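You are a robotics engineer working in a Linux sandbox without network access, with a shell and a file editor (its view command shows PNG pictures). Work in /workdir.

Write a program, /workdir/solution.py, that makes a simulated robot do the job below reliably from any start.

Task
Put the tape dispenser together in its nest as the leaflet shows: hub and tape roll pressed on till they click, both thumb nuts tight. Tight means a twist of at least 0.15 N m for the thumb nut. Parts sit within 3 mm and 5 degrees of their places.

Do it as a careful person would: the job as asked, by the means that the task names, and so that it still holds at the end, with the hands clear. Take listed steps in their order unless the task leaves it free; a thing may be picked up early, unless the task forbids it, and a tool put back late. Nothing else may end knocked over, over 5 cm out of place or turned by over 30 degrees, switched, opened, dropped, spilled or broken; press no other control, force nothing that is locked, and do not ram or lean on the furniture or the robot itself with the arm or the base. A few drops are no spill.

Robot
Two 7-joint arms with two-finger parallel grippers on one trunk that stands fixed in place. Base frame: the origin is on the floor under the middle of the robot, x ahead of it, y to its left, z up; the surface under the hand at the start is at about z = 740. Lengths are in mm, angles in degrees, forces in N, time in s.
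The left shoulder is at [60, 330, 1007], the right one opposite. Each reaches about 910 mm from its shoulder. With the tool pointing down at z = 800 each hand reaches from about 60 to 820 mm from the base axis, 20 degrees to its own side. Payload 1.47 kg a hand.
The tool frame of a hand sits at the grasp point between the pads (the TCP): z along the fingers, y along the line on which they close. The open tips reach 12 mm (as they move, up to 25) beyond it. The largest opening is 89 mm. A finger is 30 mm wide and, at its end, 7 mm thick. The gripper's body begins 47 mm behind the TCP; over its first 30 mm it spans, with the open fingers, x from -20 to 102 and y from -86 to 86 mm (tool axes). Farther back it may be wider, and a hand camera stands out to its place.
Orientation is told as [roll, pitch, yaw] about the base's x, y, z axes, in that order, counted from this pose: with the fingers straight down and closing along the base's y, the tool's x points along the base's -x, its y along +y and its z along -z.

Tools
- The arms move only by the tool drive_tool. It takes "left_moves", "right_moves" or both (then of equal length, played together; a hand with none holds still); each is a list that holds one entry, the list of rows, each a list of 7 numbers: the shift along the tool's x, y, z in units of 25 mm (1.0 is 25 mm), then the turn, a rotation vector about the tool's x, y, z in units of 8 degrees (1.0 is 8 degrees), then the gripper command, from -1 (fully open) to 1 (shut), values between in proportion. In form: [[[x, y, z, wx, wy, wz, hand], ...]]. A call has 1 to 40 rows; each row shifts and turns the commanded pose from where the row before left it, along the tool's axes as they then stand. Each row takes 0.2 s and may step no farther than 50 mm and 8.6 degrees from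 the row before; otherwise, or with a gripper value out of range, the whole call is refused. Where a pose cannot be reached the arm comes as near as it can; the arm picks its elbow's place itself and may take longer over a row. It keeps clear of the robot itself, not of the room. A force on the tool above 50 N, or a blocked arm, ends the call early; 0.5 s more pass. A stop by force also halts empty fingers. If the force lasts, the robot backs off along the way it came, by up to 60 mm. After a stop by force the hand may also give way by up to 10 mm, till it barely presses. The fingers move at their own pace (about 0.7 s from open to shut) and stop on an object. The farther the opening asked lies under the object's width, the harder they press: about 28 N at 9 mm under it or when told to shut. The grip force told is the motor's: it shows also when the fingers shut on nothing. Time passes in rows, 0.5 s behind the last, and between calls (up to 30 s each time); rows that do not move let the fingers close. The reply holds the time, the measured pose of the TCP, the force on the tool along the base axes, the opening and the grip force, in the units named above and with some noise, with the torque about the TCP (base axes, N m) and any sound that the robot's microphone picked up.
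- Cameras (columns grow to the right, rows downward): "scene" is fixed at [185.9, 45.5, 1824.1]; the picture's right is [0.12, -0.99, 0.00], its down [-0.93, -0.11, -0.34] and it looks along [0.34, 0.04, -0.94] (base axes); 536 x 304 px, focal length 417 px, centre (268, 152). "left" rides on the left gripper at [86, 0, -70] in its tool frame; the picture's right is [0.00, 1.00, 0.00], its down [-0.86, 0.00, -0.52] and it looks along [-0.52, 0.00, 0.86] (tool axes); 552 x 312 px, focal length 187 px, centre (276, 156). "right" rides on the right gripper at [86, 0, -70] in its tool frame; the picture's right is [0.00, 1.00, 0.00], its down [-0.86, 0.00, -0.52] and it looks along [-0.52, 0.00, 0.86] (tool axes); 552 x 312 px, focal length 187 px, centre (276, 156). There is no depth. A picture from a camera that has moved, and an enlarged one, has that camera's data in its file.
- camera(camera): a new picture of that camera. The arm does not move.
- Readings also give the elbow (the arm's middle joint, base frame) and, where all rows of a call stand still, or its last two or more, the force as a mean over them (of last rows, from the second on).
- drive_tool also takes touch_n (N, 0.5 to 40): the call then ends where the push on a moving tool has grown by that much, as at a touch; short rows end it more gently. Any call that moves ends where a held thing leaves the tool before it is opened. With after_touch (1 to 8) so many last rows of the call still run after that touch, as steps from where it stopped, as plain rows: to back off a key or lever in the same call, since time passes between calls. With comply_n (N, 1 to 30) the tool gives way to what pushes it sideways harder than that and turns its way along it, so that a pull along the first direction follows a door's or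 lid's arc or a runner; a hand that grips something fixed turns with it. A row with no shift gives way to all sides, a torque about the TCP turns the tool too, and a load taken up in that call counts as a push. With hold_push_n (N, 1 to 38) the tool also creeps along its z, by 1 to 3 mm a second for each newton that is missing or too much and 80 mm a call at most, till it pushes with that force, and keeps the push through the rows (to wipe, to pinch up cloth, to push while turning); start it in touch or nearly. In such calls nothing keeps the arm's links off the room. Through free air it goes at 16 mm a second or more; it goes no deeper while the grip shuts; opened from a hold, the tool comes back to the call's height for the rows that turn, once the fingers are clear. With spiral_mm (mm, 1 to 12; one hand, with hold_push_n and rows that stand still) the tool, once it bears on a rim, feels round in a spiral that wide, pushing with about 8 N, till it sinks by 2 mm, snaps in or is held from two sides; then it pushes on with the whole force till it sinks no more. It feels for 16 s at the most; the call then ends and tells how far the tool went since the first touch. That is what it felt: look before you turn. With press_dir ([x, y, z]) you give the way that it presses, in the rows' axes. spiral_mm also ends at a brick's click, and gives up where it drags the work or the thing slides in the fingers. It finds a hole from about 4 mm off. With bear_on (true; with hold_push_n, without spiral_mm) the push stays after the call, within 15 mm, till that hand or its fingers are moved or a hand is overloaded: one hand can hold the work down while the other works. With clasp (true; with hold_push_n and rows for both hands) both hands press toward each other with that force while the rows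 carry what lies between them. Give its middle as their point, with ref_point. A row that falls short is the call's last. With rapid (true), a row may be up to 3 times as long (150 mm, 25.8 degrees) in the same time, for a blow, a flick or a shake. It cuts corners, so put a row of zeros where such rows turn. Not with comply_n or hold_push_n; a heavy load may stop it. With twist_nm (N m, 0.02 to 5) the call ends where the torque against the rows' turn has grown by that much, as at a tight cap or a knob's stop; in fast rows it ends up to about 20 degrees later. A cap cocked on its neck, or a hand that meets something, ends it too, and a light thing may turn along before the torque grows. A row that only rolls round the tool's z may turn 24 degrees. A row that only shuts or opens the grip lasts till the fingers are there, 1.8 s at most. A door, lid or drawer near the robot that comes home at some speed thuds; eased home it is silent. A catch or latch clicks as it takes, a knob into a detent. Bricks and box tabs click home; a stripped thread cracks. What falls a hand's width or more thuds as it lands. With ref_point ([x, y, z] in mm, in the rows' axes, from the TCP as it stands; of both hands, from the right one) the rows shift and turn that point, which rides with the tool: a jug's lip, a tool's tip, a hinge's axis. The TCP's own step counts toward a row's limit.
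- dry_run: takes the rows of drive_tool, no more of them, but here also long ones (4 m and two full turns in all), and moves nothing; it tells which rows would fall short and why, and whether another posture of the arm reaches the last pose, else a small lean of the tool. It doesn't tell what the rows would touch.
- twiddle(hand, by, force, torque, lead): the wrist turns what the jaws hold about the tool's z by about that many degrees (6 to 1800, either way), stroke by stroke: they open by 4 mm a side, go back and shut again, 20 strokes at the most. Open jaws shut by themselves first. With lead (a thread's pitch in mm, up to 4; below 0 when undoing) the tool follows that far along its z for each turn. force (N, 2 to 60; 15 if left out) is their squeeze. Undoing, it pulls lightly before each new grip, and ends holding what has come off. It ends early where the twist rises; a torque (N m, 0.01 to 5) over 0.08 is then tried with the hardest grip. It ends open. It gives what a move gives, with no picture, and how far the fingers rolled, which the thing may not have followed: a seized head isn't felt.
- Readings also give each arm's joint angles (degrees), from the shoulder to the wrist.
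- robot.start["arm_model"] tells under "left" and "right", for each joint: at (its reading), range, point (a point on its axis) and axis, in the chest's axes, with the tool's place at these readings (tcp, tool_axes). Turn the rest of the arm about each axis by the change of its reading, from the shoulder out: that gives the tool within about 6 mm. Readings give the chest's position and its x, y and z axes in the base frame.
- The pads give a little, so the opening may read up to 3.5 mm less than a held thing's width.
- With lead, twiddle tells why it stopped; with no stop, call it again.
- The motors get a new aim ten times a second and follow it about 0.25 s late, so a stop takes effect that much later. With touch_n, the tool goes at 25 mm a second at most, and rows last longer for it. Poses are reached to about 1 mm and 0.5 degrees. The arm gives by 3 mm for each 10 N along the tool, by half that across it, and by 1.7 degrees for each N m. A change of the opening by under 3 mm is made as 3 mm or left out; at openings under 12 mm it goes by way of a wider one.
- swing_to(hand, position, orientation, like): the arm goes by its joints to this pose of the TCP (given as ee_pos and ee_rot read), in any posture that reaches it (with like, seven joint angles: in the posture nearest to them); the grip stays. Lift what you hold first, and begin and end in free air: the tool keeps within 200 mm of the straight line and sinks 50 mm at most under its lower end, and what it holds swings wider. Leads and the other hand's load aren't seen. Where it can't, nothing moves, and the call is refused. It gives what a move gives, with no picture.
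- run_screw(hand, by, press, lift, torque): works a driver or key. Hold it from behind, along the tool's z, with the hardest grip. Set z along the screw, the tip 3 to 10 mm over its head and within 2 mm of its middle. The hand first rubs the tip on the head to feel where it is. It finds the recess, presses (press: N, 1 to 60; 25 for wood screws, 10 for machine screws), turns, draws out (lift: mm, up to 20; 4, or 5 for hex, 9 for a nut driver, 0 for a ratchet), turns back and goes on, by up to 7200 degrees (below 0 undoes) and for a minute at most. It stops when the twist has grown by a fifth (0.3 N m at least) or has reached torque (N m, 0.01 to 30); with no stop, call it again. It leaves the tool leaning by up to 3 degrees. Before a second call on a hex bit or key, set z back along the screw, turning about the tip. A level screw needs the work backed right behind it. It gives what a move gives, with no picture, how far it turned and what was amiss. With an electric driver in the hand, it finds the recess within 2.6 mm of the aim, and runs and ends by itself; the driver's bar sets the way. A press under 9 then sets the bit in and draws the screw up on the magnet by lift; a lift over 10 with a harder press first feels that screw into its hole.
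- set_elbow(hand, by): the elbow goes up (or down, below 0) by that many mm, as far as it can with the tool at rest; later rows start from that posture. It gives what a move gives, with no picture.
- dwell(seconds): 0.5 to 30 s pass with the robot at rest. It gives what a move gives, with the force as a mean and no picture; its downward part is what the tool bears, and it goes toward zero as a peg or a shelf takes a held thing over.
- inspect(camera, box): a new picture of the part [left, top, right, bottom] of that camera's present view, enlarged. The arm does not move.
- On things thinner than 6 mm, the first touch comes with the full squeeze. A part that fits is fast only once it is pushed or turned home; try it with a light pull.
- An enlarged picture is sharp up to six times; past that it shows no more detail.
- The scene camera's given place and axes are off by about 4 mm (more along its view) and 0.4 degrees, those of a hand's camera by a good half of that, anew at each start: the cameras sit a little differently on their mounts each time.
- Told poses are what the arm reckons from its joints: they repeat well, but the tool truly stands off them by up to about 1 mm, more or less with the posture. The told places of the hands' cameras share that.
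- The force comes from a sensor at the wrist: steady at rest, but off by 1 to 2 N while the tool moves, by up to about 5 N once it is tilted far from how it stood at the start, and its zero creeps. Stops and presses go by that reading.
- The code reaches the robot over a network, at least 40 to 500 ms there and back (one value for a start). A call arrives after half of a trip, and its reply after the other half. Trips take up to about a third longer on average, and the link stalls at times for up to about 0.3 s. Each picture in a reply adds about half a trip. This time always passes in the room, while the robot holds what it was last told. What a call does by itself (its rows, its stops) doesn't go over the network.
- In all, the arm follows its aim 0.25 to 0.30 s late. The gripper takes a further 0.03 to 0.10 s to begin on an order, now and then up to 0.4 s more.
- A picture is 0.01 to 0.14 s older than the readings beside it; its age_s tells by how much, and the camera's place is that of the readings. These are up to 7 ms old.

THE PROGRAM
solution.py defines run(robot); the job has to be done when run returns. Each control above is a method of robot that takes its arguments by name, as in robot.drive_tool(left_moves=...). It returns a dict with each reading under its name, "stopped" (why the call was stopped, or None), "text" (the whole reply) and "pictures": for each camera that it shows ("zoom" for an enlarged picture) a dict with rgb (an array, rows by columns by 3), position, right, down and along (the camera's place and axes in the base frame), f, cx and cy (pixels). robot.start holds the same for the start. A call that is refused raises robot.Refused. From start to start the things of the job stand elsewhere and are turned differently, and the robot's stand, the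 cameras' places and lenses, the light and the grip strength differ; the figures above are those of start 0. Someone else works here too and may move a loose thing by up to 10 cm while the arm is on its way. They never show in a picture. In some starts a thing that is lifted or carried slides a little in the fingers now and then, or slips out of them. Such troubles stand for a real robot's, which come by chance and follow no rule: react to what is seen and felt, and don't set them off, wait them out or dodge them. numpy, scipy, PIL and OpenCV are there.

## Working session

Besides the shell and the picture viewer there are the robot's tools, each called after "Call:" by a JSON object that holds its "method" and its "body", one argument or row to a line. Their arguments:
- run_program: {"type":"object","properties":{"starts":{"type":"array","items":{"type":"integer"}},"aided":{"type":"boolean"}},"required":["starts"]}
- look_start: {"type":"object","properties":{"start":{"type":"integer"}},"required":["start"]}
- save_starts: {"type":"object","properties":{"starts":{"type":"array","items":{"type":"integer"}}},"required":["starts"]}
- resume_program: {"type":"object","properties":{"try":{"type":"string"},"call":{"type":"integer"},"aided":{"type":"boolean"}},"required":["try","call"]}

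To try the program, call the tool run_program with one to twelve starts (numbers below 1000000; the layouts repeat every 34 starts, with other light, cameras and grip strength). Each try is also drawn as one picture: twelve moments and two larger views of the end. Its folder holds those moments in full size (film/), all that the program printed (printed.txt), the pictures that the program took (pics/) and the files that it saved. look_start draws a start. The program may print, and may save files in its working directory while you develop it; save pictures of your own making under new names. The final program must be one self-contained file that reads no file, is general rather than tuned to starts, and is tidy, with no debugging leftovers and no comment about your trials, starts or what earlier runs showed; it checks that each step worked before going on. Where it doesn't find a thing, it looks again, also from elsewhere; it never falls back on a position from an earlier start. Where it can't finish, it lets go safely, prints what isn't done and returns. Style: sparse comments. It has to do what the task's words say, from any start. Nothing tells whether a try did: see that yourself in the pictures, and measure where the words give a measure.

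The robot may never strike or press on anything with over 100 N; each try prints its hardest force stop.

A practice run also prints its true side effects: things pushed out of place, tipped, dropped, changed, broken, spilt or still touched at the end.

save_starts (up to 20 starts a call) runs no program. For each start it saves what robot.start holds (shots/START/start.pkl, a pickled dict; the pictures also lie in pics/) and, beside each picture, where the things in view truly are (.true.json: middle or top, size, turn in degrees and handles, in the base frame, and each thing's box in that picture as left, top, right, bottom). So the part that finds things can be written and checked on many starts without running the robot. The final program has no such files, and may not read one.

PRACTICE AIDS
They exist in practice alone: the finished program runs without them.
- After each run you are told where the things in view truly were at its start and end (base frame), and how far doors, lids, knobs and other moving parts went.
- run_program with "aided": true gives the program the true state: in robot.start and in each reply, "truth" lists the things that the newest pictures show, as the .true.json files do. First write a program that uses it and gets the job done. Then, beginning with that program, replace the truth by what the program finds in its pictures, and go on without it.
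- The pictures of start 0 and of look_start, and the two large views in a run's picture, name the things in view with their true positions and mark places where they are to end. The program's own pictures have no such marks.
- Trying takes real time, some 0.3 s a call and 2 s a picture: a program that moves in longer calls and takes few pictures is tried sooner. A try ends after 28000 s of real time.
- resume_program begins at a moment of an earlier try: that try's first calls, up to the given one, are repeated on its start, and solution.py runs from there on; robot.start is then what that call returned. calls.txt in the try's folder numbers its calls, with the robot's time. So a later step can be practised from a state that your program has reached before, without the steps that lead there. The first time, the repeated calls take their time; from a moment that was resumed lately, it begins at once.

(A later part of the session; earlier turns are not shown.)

```bash
cd /workdir; cat src/b_parts.py src/d_arm.py src/z_dev.py
```

```text
# ---------------------------------------------------------------- the dispenser

TABLE_Z = 740.0
STUD_A, STUD_B, PIN, STOP_PIN = (-78, -33), (-43, 41), (-54, -45), (-26, 55)
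STUD_TOP = 73
FRAME_OUTLINE = np.vstack([[(15.9, 43.2), (-26.25, 58.6), (-48.2, 49.9), (-77.4, 25.2), (-98.2, -5.5), (-88.5, -37.0),
                            (-84.75, -42.6), (-55.1, -52.1), (8.1, -45.2)], arc(46.1, -66, 58, 11)])
FRAME_WALL = [(-95.5, -8.2), (-85.3, 4.5), (-75.5, 22.75), (-56.3, 38.7),
              (-59.0, 41.0), (-77.3, 24.7), (-87.2, 7.1), (-98.4, -6.0)]
PLATE_OUTLINE = np.array([(-31.7, -9.8), (-19.9, -19.7), (-20.8, -40.9), (-16.0, -45.7), (-8.2, -45.7),
                          (3.8, -35.8), (9.7, -20.0), (10.8, -3.5), (16.0, 17.6), (31.9, 33.5),
                          (30.9, 43.3), (24.3, 47.2), (16.4, 44.3), (-10.9, 21.0), (-21.1, 2.8)])
PLATE_HOLES = ((-12.0, -36.7), (23.0, 37.3))
COVER_AXIS, COVER_EYE = (0, -38), (-43, 3)
FRAME_IN_NEST = flat_pose(25.07, -4.91, 12)


def tube(z0, z1, outer, inner, at=(0, 0)):
    return z0, z1, circle(outer, at), circle(inner, at)


def face(z, *loops):
    return Shape((z - 0.1, z, *loops))


LIGHT, DARK, PLAIN = 1, -1, 0
UPRIGHT, ON_SIDE, ON_BACK, ON_HEAD = np.eye(3), turn((0, 90, 0)), turn((-90, 0, 0)), turn((0, 180, 0))
ARCHED, ON_END = (turn((90, 0, 0)) @ turn((0, 0, angle)) for angle in (7.7, 100))


class Kind:
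    """A kind of thing. `body` is its bulk and `patch` what shows in its colour. `marks` are the outlines that
    fix its pose, each with what lies inside it: a colour, or LIGHT, DARK or PLAIN for a bare edge. It looks the
    same every `turns` degrees (0 if round), and `falls` are the ways it lies after a fall."""

    def __init__(self, name, colour, body, marks=None, patch=None, turns=0, falls=()):
        self.name, self.colour, self.body, self.turns = name, colour, body, turns
        self.rests = [UPRIGHT, *falls]
        self.patch = patch or body
        self.marks = marks or [(self.patch, colour)]
        low, high = body.corners.min(0), body.corners.max(0)
        self.middle, self.height = (low + high) / 2, high[2]
        self.radius = np.linalg.norm(body.corners - self.middle, axis=1).max()
        self.flip = pose(self.height * UP, turn((0, 180, 0)))

    def lying(self, rest, at, yaw):
        """Its pose on the table, turned by `rest` and then by `yaw`, with its middle over `at`."""
        R = turn(yaw * UP) @ rest
        return pose((*(at - R @ self.middle)[:2], TABLE_Z - (self.body.corners @ R[2]).min()), R)

    def sunk(self, T):
        """How far it would reach below the table's top at pose T."""
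        return TABLE_Z - apply(T, self.body.corners)[:, 2].min()

    def rest_at(self, T):
        return max(self.rests, key=lambda rest: rest[2] @ T[2, :3]) if toppled(T) else UPRIGHT

    def marks_at(self, T):
        return self.marks[:1] if toppled(T) else self.marks


BOARD = box(-99.9, 99.9, -79.9, 79.9)
RIM = [grown(FRAME_OUTLINE, by) + FRAME_IN_NEST[:2, 3] for by in (11.1, 0.7)]
NEST = Kind("nest", "wood", Shape((0, 12, BOARD), (12, 17, *RIM)), turns=360,
            marks=[(face(12, BOARD), "wood")], patch=face(12, BOARD, RIM[0]) + face(12, RIM[1]))
REST = Kind("plate rest", "wood", turns=180,
            body=Shape((0, 4, box(-30, 30, -45, 45)), (4, 14, box(-30, 30, -26, -18)), (4, 14, box(-30, 30, 18, 26))))

FRAME_PLASTIC = Shape((5, 57, FRAME_WALL), (5, 41, circle(5, n=12)), (5, 20, circle(2.5, STOP_PIN, 8)))
FRAME_STEEL = Shape((5, 55, circle(2.5, PIN, 12)),
                    *[(5, z, circle(r, at, 12)) for at in (STUD_A, STUD_B) for z, r in ((57, 4), (STUD_TOP, 3))])
FRAME = Kind("frame", "orange", Shape((0, 5, FRAME_OUTLINE)) + FRAME_PLASTIC + FRAME_STEEL, turns=360,
             patch=Shape((0, 5, FRAME_OUTLINE)) + FRAME_PLASTIC)
NESTED_FRAME_MARKS = [(face(5, FRAME_OUTLINE) + FRAME_PLASTIC, LIGHT)]

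HUB_STEPS = ((0, 2, 42.1), (2, 32, 37.3), (32, 35, 36.5), (35, 38, 35.7))
HUB = Kind("hub", "orange", Shape(*[tube(*step, 34) for step in HUB_STEPS], (0, 38, circle(10))),
           marks=[(Shape(*[(z0, z1, circle(r)) for z0, z1, r in HUB_STEPS]), "orange"), (face(38, circle(33.95)), DARK),
                  (face(37.8, circle(9.85)), LIGHT), (face(36.9, circle(5.15)), DARK)])
TAPE = Kind("tape roll", "yellow", Shape(tube(0, 48, 49.4, 38)), patch=face(48, circle(49.2), circle(40.7)),
            marks=[(face(48, circle(49.2)), PLAIN), (face(48, circle(40.7)), PLAIN)],
            falls=[turn((0, 15, 0)), turn((0, 32, 0))])
SLEEVE = Kind("guide sleeve", "grey", Shape((0, 50, circle(6.5))), patch=face(50, circle(7)), falls=[ON_SIDE],
              marks=[(Shape((0.5, 49.5, circle(6.45))), PLAIN), (face(50, circle(6.15)), LIGHT),
                     (face(50, circle(3.93)), DARK)])
ROLLER = Kind("rubber roller", "grey", Shape((0, 50, circle(14))), falls=[ON_SIDE],
              marks=[(Shape((0.4, 49.7, circle(13.95))), PLAIN), (face(48.8, circle(4.32)), DARK)])
COVER_WALL = np.vstack([arc(56, 23.5, 130.7, 20, COVER_AXIS), arc(53.2, 130.7, 23.5, 20, COVER_AXIS)])
COVER = Kind("palm cover", "blue", Shape((0, 50, COVER_WALL), (0, 50, circle(7.35, COVER_EYE))), turns=360,
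             falls=[ON_BACK, ARCHED])
RIB_MIDDLE, RIB_HEADING = (-3.0, 0.5), 64.7
RIB = apply(flat_pose(*RIB_MIDDLE, 0, RIB_HEADING), np.c_[box(-15, 15, -6, 6), np.zeros(4)])[:, :2]
PLATE = Kind("side plate", "blue", Shape((0, 4, PLATE_OUTLINE), (4, 13, RIB)), turns=360,
             marks=[(Shape((0.4, 3.8, PLATE_OUTLINE), (3.8, 12, RIB)), "blue"),
                    (Shape(*[(3.7, 3.8, circle(3.6, hole)) for hole in PLATE_HOLES]), PLAIN)])
NUT = Kind("thumb nut", "grey", Shape((0, 12, circle(11.5))), falls=[ON_SIDE],
           marks=[(Shape((2.2, 11.4, circle(11.4))), PLAIN), (face(12, circle(3.2)), DARK)])
NUT_COLLAR = [(face(12, circle(8)), PLAIN)]  # shows only on a nut that lies upside down
PLATE_AT = np.subtract(STUD_A, PLATE_HOLES[0])
ASSEMBLED_MARKS = [(Shape((57.4, 60.8, PLATE_OUTLINE + PLATE_AT), (60.8, 69, RIB + PLATE_AT)), "blue"),
                   (face(55.7, circle(49.2)), PLAIN), (face(55.7, circle(40.7)), PLAIN)]
LEAFLET_WIDTH = 420
LEAFLET = np.array([(0.48 * z - 2, y, z) for z in steps(0, 270, 8)
                    for y in steps(-LEAFLET_WIDTH / 2 - 5, LEAFLET_WIDTH / 2 + 5, 8)])
KINDS = (NEST, REST, FRAME, HUB, TAPE, SLEEVE, ROLLER, COVER, PLATE, NUT)


# ---------------------------------------------------------------- arms

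OPEN = 89.0
FINGERS_DOWN = np.diag([-1.0, 1.0, -1.0])


class Trouble(Exception):
    """A step did not go as it should, and may be tried again."""


class Lost(Exception):
    """The job can't go on."""


def tip_reach(gap):
    """How far the fingertips stand beyond the TCP; they swing on 55 mm links."""
    return np.sqrt(55 ** 2 - (35.5 - (OPEN - gap) / 2) ** 2) - 30


def hand_boxes(gap):
    """The hand as boxes (x0, x1, y0, y1, z0, z1) in the tool frame, the fingers first."""
    tip, y = tip_reach(gap), gap / 2
    finger = [(-15, 15, y, y + 7.5, tip - 20, tip), (-15, 15, y, y + 12, tip - 45, tip - 20),
              (-19, 19, y, y + 32, -70, tip - 45)]
    mirrored = [(x0, x1, -y1, -y0, z0, z1) for x0, x1, y0, y1, z0, z1 in finger]
    knuckle = 53 + 0.4 * gap
    return np.array(finger + mirrored + [(-25, 25, -52, 52, -80, -47), (-12, 12, -knuckle, knuckle, -72, tip - 54),
                                         (30, 104, -17, 17, -125, -65), (-53, 45, -56, 56, -300, -77)], float)


def clearance(T, gap, points):
    """The least distance from the hand at pose T to any of the points."""
    P = apply(inv(T), points)
    boxes = hand_boxes(gap)
    outside = np.maximum(np.maximum(boxes[:, None, ::2] - P, P - boxes[:, None, 1::2]), 0)
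    return np.sqrt((outside ** 2).sum(2).min(initial=1e6)) if lowest(T, gap) > TABLE_Z + 0.5 else 0.0


def lowest(T, gap):
    """The height of the hand's lowest point."""
    boxes = hand_boxes(gap)
    return T[2, 3] + np.minimum(boxes[:, ::2] * T[2, :3], boxes[:, 1::2] * T[2, :3]).sum(1).min()


def pointing_down(p, yaw, tilt=0.0):
    """A tool pose with the camera toward `yaw`; `tilt` swings the fingers toward the camera's side."""
    return pose(p, turn((0, 0, yaw + 180)) @ FINGERS_DOWN @ turn((0, tilt, 0)))


def tilt_of(T):
    return 180 - lean(T)


def straightened(T):
    """The nearest tool pose with the fingers straight down."""
    return pose(T[:3, 3], turn(unit(np.cross(UP, T[:3, 2])) * tilt_of(T)) @ T[:3, :3])


class Arm:
    def __init__(self, robot, side):
        self.robot, self.side, self.sign = robot, side, 1 if side == "left" else -1
        self.model = {key: np.array(robot.start["arm_model"][side][key], float)
                      for key in ("at", "point", "axis", "tcp", "tool_axes")}
        self.chest = pose(robot.start["chest position"], np.array(robot.start["chest axes"], float).T)
        self.shoulder = apply(self.chest, self.model["point"][0])
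        self.heard, self.load, self.held, self.balked = "", None, None, []
        self.read(robot.start)
        self.aim, self.asked_gap = self.tool, OPEN
        picture = robot.start["pictures"][side]
        self.eye = inv(self.tool) @ camera_pose(picture)
        self.f, self.picture_size = picture["f"], np.array(picture["rgb"].shape[1::-1])
        self.white, self.mount = white_point(picture), np.zeros(6)
        self.home = pointing_down((380, 450 * self.sign, TABLE_Z + 300), 0)

    def read(self, reply):
        def own(name):
            return np.array(reply[f"{self.side}_{name}"], float)
        R = Rotation.from_euler("xyz", own("ee_rot"), degrees=True).as_matrix() @ FINGERS_DOWN
        self.tool, self.gap, self.joints = pose(own("ee_pos"), R), float(own("finger_gap")), own("joint angles")
        self.force, self.stopped = own("contact_force"), reply.get("stopped")
        self.heard += str(reply.get("heard") or "")

    def outward(self, T):
        away = T[:3, 3] - self.shoulder
        return unit(away - T[:3, 2] * (away @ T[:3, 2]))

    def roll(self, T):
        """The last joint's angle at pose T, counter-clockwise from above."""
        return heading(self.outward(T) @ T[:3, :3])

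    def reaches(self, T):
        """Whether the arm takes pose T with its elbow and wrist well bent, clear of the other arm."""
        wrist = T[:3, 3] - 247 * T[:3, 2] - 76 * self.outward(T) - self.shoulder
        span, out = np.linalg.norm(wrist), np.hypot(*wrist[:2])
        if span > 640 or out < 150 or abs(self.roll(T)) > 150 or T[1, 3] * self.sign < -200:
            return False
        slope = np.arctan2(wrist[2], out) - np.arccos((351 ** 2 + span ** 2 - 298 ** 2) / (702 * span)) - 0.22
        pointing = np.arctan2(T[2, 2], T[:2, 2] @ wrist[:2] / out)
        return np.degrees(slope - pointing) > 8

    def posture(self, T):
        """Joint angles for pose T with the elbow straight up."""
        def miss(x):
            tool = pose(self.model["tcp"], self.model["tool_axes"].T)
            changes = np.insert(x, 2, 0) - self.model["at"]
            for point, axis, change in reversed(list(zip(self.model["point"], self.model["axis"], changes))):
                tool = pose(point, turn(axis * change)) @ pose(-point) @ tool
            off = inv(T) @ self.chest @ tool
            return np.r_[off[:3, 3], 5 * turn_vector(off[:3, :3])]
        way = self.model["axis"][0][2]
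        guess = [way * heading(T[:3, 3] - self.shoulder), 20, 100, 0, 60, -way * self.roll(T)]
        return np.insert(least_squares(miss, guess).x, 2, 0)

    def swing(self, T):
        angles = Rotation.from_matrix(T[:3, :3] @ FINGERS_DOWN).as_euler("xyz", degrees=True)
        self.read(self.robot.swing_to(hand=self.side, position=T[:3, 3].tolist(), orientation=angles.tolist(),
                                      like=self.posture(T).tolist()))
        self.aim = self.tool if self.stopped else T

    def play(self, poses, **options):
        """Drives through the poses, one a row. Tells whether they all ran."""
        for first in range(0, len(poses), 40):
            rows = []
            for T in poses[first:first + 40]:
                step, self.aim = inv(self.aim) @ T, T
                rows.append(np.r_[step[:3, 3] / 25, turn_vector(step[:3, :3]) / 8, 1 - 2 * self.asked_gap / OPEN])
            self.read(self.robot.drive_tool(**{f"{self.side}_moves": [np.array(rows).tolist()]}, **options))
            if self.stopped:
                self.aim = self.tool
                return False
        return True

    def line(self, A, B, stride=48.0):
        """Poses from A to B that start and end gently and turn the way the wrist can."""
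        yaw = self.roll(B) - self.roll(A) + heading(B[:3, 3] - self.shoulder) - heading(A[:3, 3] - self.shoulder)
        yaw += turn_vector(turn(-yaw * UP) @ B[:3, :3] @ A[:3, :3].T)[2]
        rest, shift = turn_vector(turn(-yaw * UP) @ B[:3, :3] @ A[:3, :3].T), B[:3, 3] - A[:3, 3]
        length = max(np.linalg.norm(shift) / stride, np.linalg.norm(yaw * UP + rest) / 8.4)
        paces = [0.25]
        while sum(paces) < length:
            paces.insert(len(paces) // 2, 0.55 if len(paces) < 3 else 1.0)
        return [pose(A[:3, 3] + t * shift, turn(t * yaw * UP) @ turn(t * rest) @ A[:3, :3])
                for t in np.cumsum(paces) / sum(paces)]

    def move(self, *goals, stride=48.0, **options):
        poses = [T for A, B in zip((self.aim,) + goals, goals) for T in self.line(A, B, stride)]
        if not self.play(poses + poses[-1:], **options):
            raise Trouble(f"the {self.side} arm was stopped: {self.stopped}")
        if np.linalg.norm(self.tool[:3, 3] - self.aim[:3, 3]) > 8:
            self.aim = self.tool
            raise Trouble(f"the {self.side} arm fell short")

    def lower(self, T):
        """Goes down among the things, slowly enough to stop at a touch."""
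        self.move(T, touch_n=10)

    def settle(self, T):
        """Comes down to T in steps, each of which takes out what the one before missed by."""
        offset = np.zeros(3)
        for go, rise in ((self.lower, 9), (self.move, 6), (self.move, 3), (self.move, 0)):
            go(pose(offset + rise * UP) @ T)
            miss = (T[:3, 3] - self.tool[:3, 3]) * (1, 1, 0)
            offset += 0.7 * miss
        note("settled", miss, offset)

    def feel(self, shift, force=4.0, stride=4.0):
        """Shifts the tool till it touches something. Tells whether it got all the way."""
        return self.play(self.line(self.aim, pose(shift) @ self.aim, stride), touch_n=force)

    def spiral(self):
        """Presses down lightly and feels round till the load sinks in."""
        self.play([self.aim] * 10, hold_push_n=8, spiral_mm=4, press_dir=(-self.tool[2, :3]).tolist())
        self.aim = self.tool

    def withdraw(self, shift):
        """Backs out of a contact; the command may have run ahead of the tool there."""
        goal = pose(shift) @ self.tool
        for _ in range(3):
            self.play(self.line(self.aim, goal, 12) + [goal] * 2)
            if np.linalg.norm(self.tool[:3, 3] - goal[:3, 3]) < 1.5:
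                break
            self.aim = self.tool

    def steer(self, more, give, **push):
        """Pushes down by `more` newtons, at `give` mm for each, steering against the way the arm bends."""
        outward = self.outward(self.tool)
        shift = 0.2 * self.force * (1, 1, 0) - more * (0.27 * outward + give * UP)
        T = pose(self.aim[:3, 3] + shift, turn(0.06 * more * np.cross(UP, outward)) @ self.aim[:3, :3])
        return self.play(self.line(self.aim, T, 1.2) + [T] * 2, **push)

    def bear(self, force):
        """Brings the fingertips down on what lies close under them, with a light force."""
        force += self.force[2]
        if not self.feel(-8 * UP, 3, 1.5):
            for _ in range(2):
                self.steer(force - self.force[2], 0.55)

    def press(self, done):
        """Presses down ever harder till `done`."""
        start = self.aim
        for force in (8, 14, 20, 25, 30, 34, 38, 40, 42):
            push = {"hold_push_n": force, "bear_on": True} if force <= 38 else {}
            if not self.steer(force - self.force[2], 0 if push else 0.7, **push) or done():
                break
        self.play(self.line(self.aim, raised(start, 0.85 * max(self.force[2], 0)), 6))
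        self.aim = start

    def jaws(self, gap):
        self.asked_gap = float(np.clip(gap, 0, OPEN))
        self.play([self.aim])

    def look(self, at=None, covers=()):
        """A view from the hand's camera, enlarged on the points `at` if given."""
        if at is None:
            reply, name = self.robot.camera(camera=self.side), self.side
        else:
            Q, size = apply(inv(self.tool @ self.eye @ small_move(self.mount)), at), self.picture_size
            pixels = np.clip(Q[:, :2] / np.maximum(Q[:, 2:], 1) * self.f + size / 2, 0, size)
            half = size / 2 * np.clip(((np.ptp(pixels, axis=0) + 20) / size).max(), 1 / 6, 1)
            middle = np.clip((pixels.min(0) + pixels.max(0)) / 2, half, size - half)
            window = np.round(np.r_[middle - half, middle + half]).astype(int).tolist()
            reply, name = self.robot.inspect(camera=self.side, box=window), "zoom"
        picture = reply["pictures"][name]
        self.tool = camera_pose(picture) @ inv(self.eye)
        fingers = Shape(*[(z0, z1 + 1, box(x0 - 1, x1 + 1, y0 - 0.5, y1 + 2))
                          for x0, x1, y0, y1, z0, z1 in hand_boxes(self.gap)[:7]])
        return View(picture, self.white, self.mount, [(self.tool, fingers), *covers])


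import warnings; warnings.simplefilter("ignore")
import pickle as _pk, traceback as _tb, time as _time
_LOG, _NOTES, _TRUTH = [], [], {}
def _fmt(x):
    if isinstance(x, np.ndarray) and x.shape == (4, 4):
        return '<%.1f %.1f %.1f|%.1f %.1f %.1f>' % (*x[:3, 3], *Rotation.from_matrix(x[:3, :3]).as_euler('xyz', degrees=True))
    if isinstance(x, (np.ndarray, list, tuple)): return '[' + ' '.join(_fmt(y) for y in x) + ']'
    if isinstance(x, (float, np.floating)): return '%.2f' % x
    return str(x)
_init = View.__init__
def _init2(self, picture, white, *a, **k):
    _init(self, picture, white, *a, **k); self.picture = {**picture, 'white': white}
View.__init__ = _init2
def note(*a, views=None, items=(), **k):
    _LOG.append('# ' + ' '.join(_fmt(x) for x in a) + (' @%d' % len(_NOTES) if views else ''))
    if views:
        _NOTES.append(dict(tag=a[0], views=[(v.picture, v.mount.copy(), [(T, s.source) for T, s in v.covers]) for v in views],
                           items=[(T, kind.name) for T, kind in items], **k))
class _Spy:
    def __init__(s, r): s.r, s.start, s.Refused, s.n = r, r.start, r.Refused, 0
    def __getattr__(s, name):
        def call(**k):
            s.n += 1
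            if s.n > 2500: raise RuntimeError("too many calls")
            a = ' '.join('%s=%s' % (q, len(v[0]) if q.endswith('moves') else _fmt(v)) for q, v in k.items())
            try: r = getattr(s.r, name)(**k)
            except s.Refused as e:
                _LOG.append('%d %s %s REFUSED %s' % (s.n, name, a, e)); raise
            h = k.get('hand') or k.get('camera') or ('left' if 'left_moves' in k else 'right')
            keys = set(r)
            extra = [l for l in r['text'].splitlines() if not l.startswith(('left joints allow', 'right joints allow', 'left_', 'right_', 't:', 'chest', 'truth', 'stops so far'))]
            extra = ['TOUCH' if 'changed by as much as was asked' in l else l for l in extra]
            _LOG.append('%d %s %s -> t=%s %s | %s' % (s.n, name, a, r.get('t'), ' '.join(str(r.get(h + '_' + q)).replace(' ', '') for q in ('ee_pos', 'ee_rot', 'contact_force', 'wrist_torque', 'finger_gap', 'joint angles')) if name not in ('inspect', 'camera') else '', ' / '.join(extra) if name not in ('inspect', 'camera') else ''))
            for t in r.get('truth') or []:
                key = (t['name'], tuple(t['centre']), t['tilt'], t['yaw'])
                if key not in _TRUTH:
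                    _TRUTH[key] = 1; _LOG.append('  truth %s %s tilt %s yaw %s' % key)
            return r
        return call
_run = run
def run(robot):
    t0 = _time.process_time()
    try: _run(_Spy(robot))
    except Exception:
        _LOG.append(_tb.format_exc()); print(_LOG[-1][-500:])
    _LOG.append('# cpu %.0f' % (_time.process_time() - t0))
    open('log.txt', 'w').write('\n'.join(_LOG) + '\n'); _pk.dump(_NOTES, open('notes.pkl', 'wb'))
```

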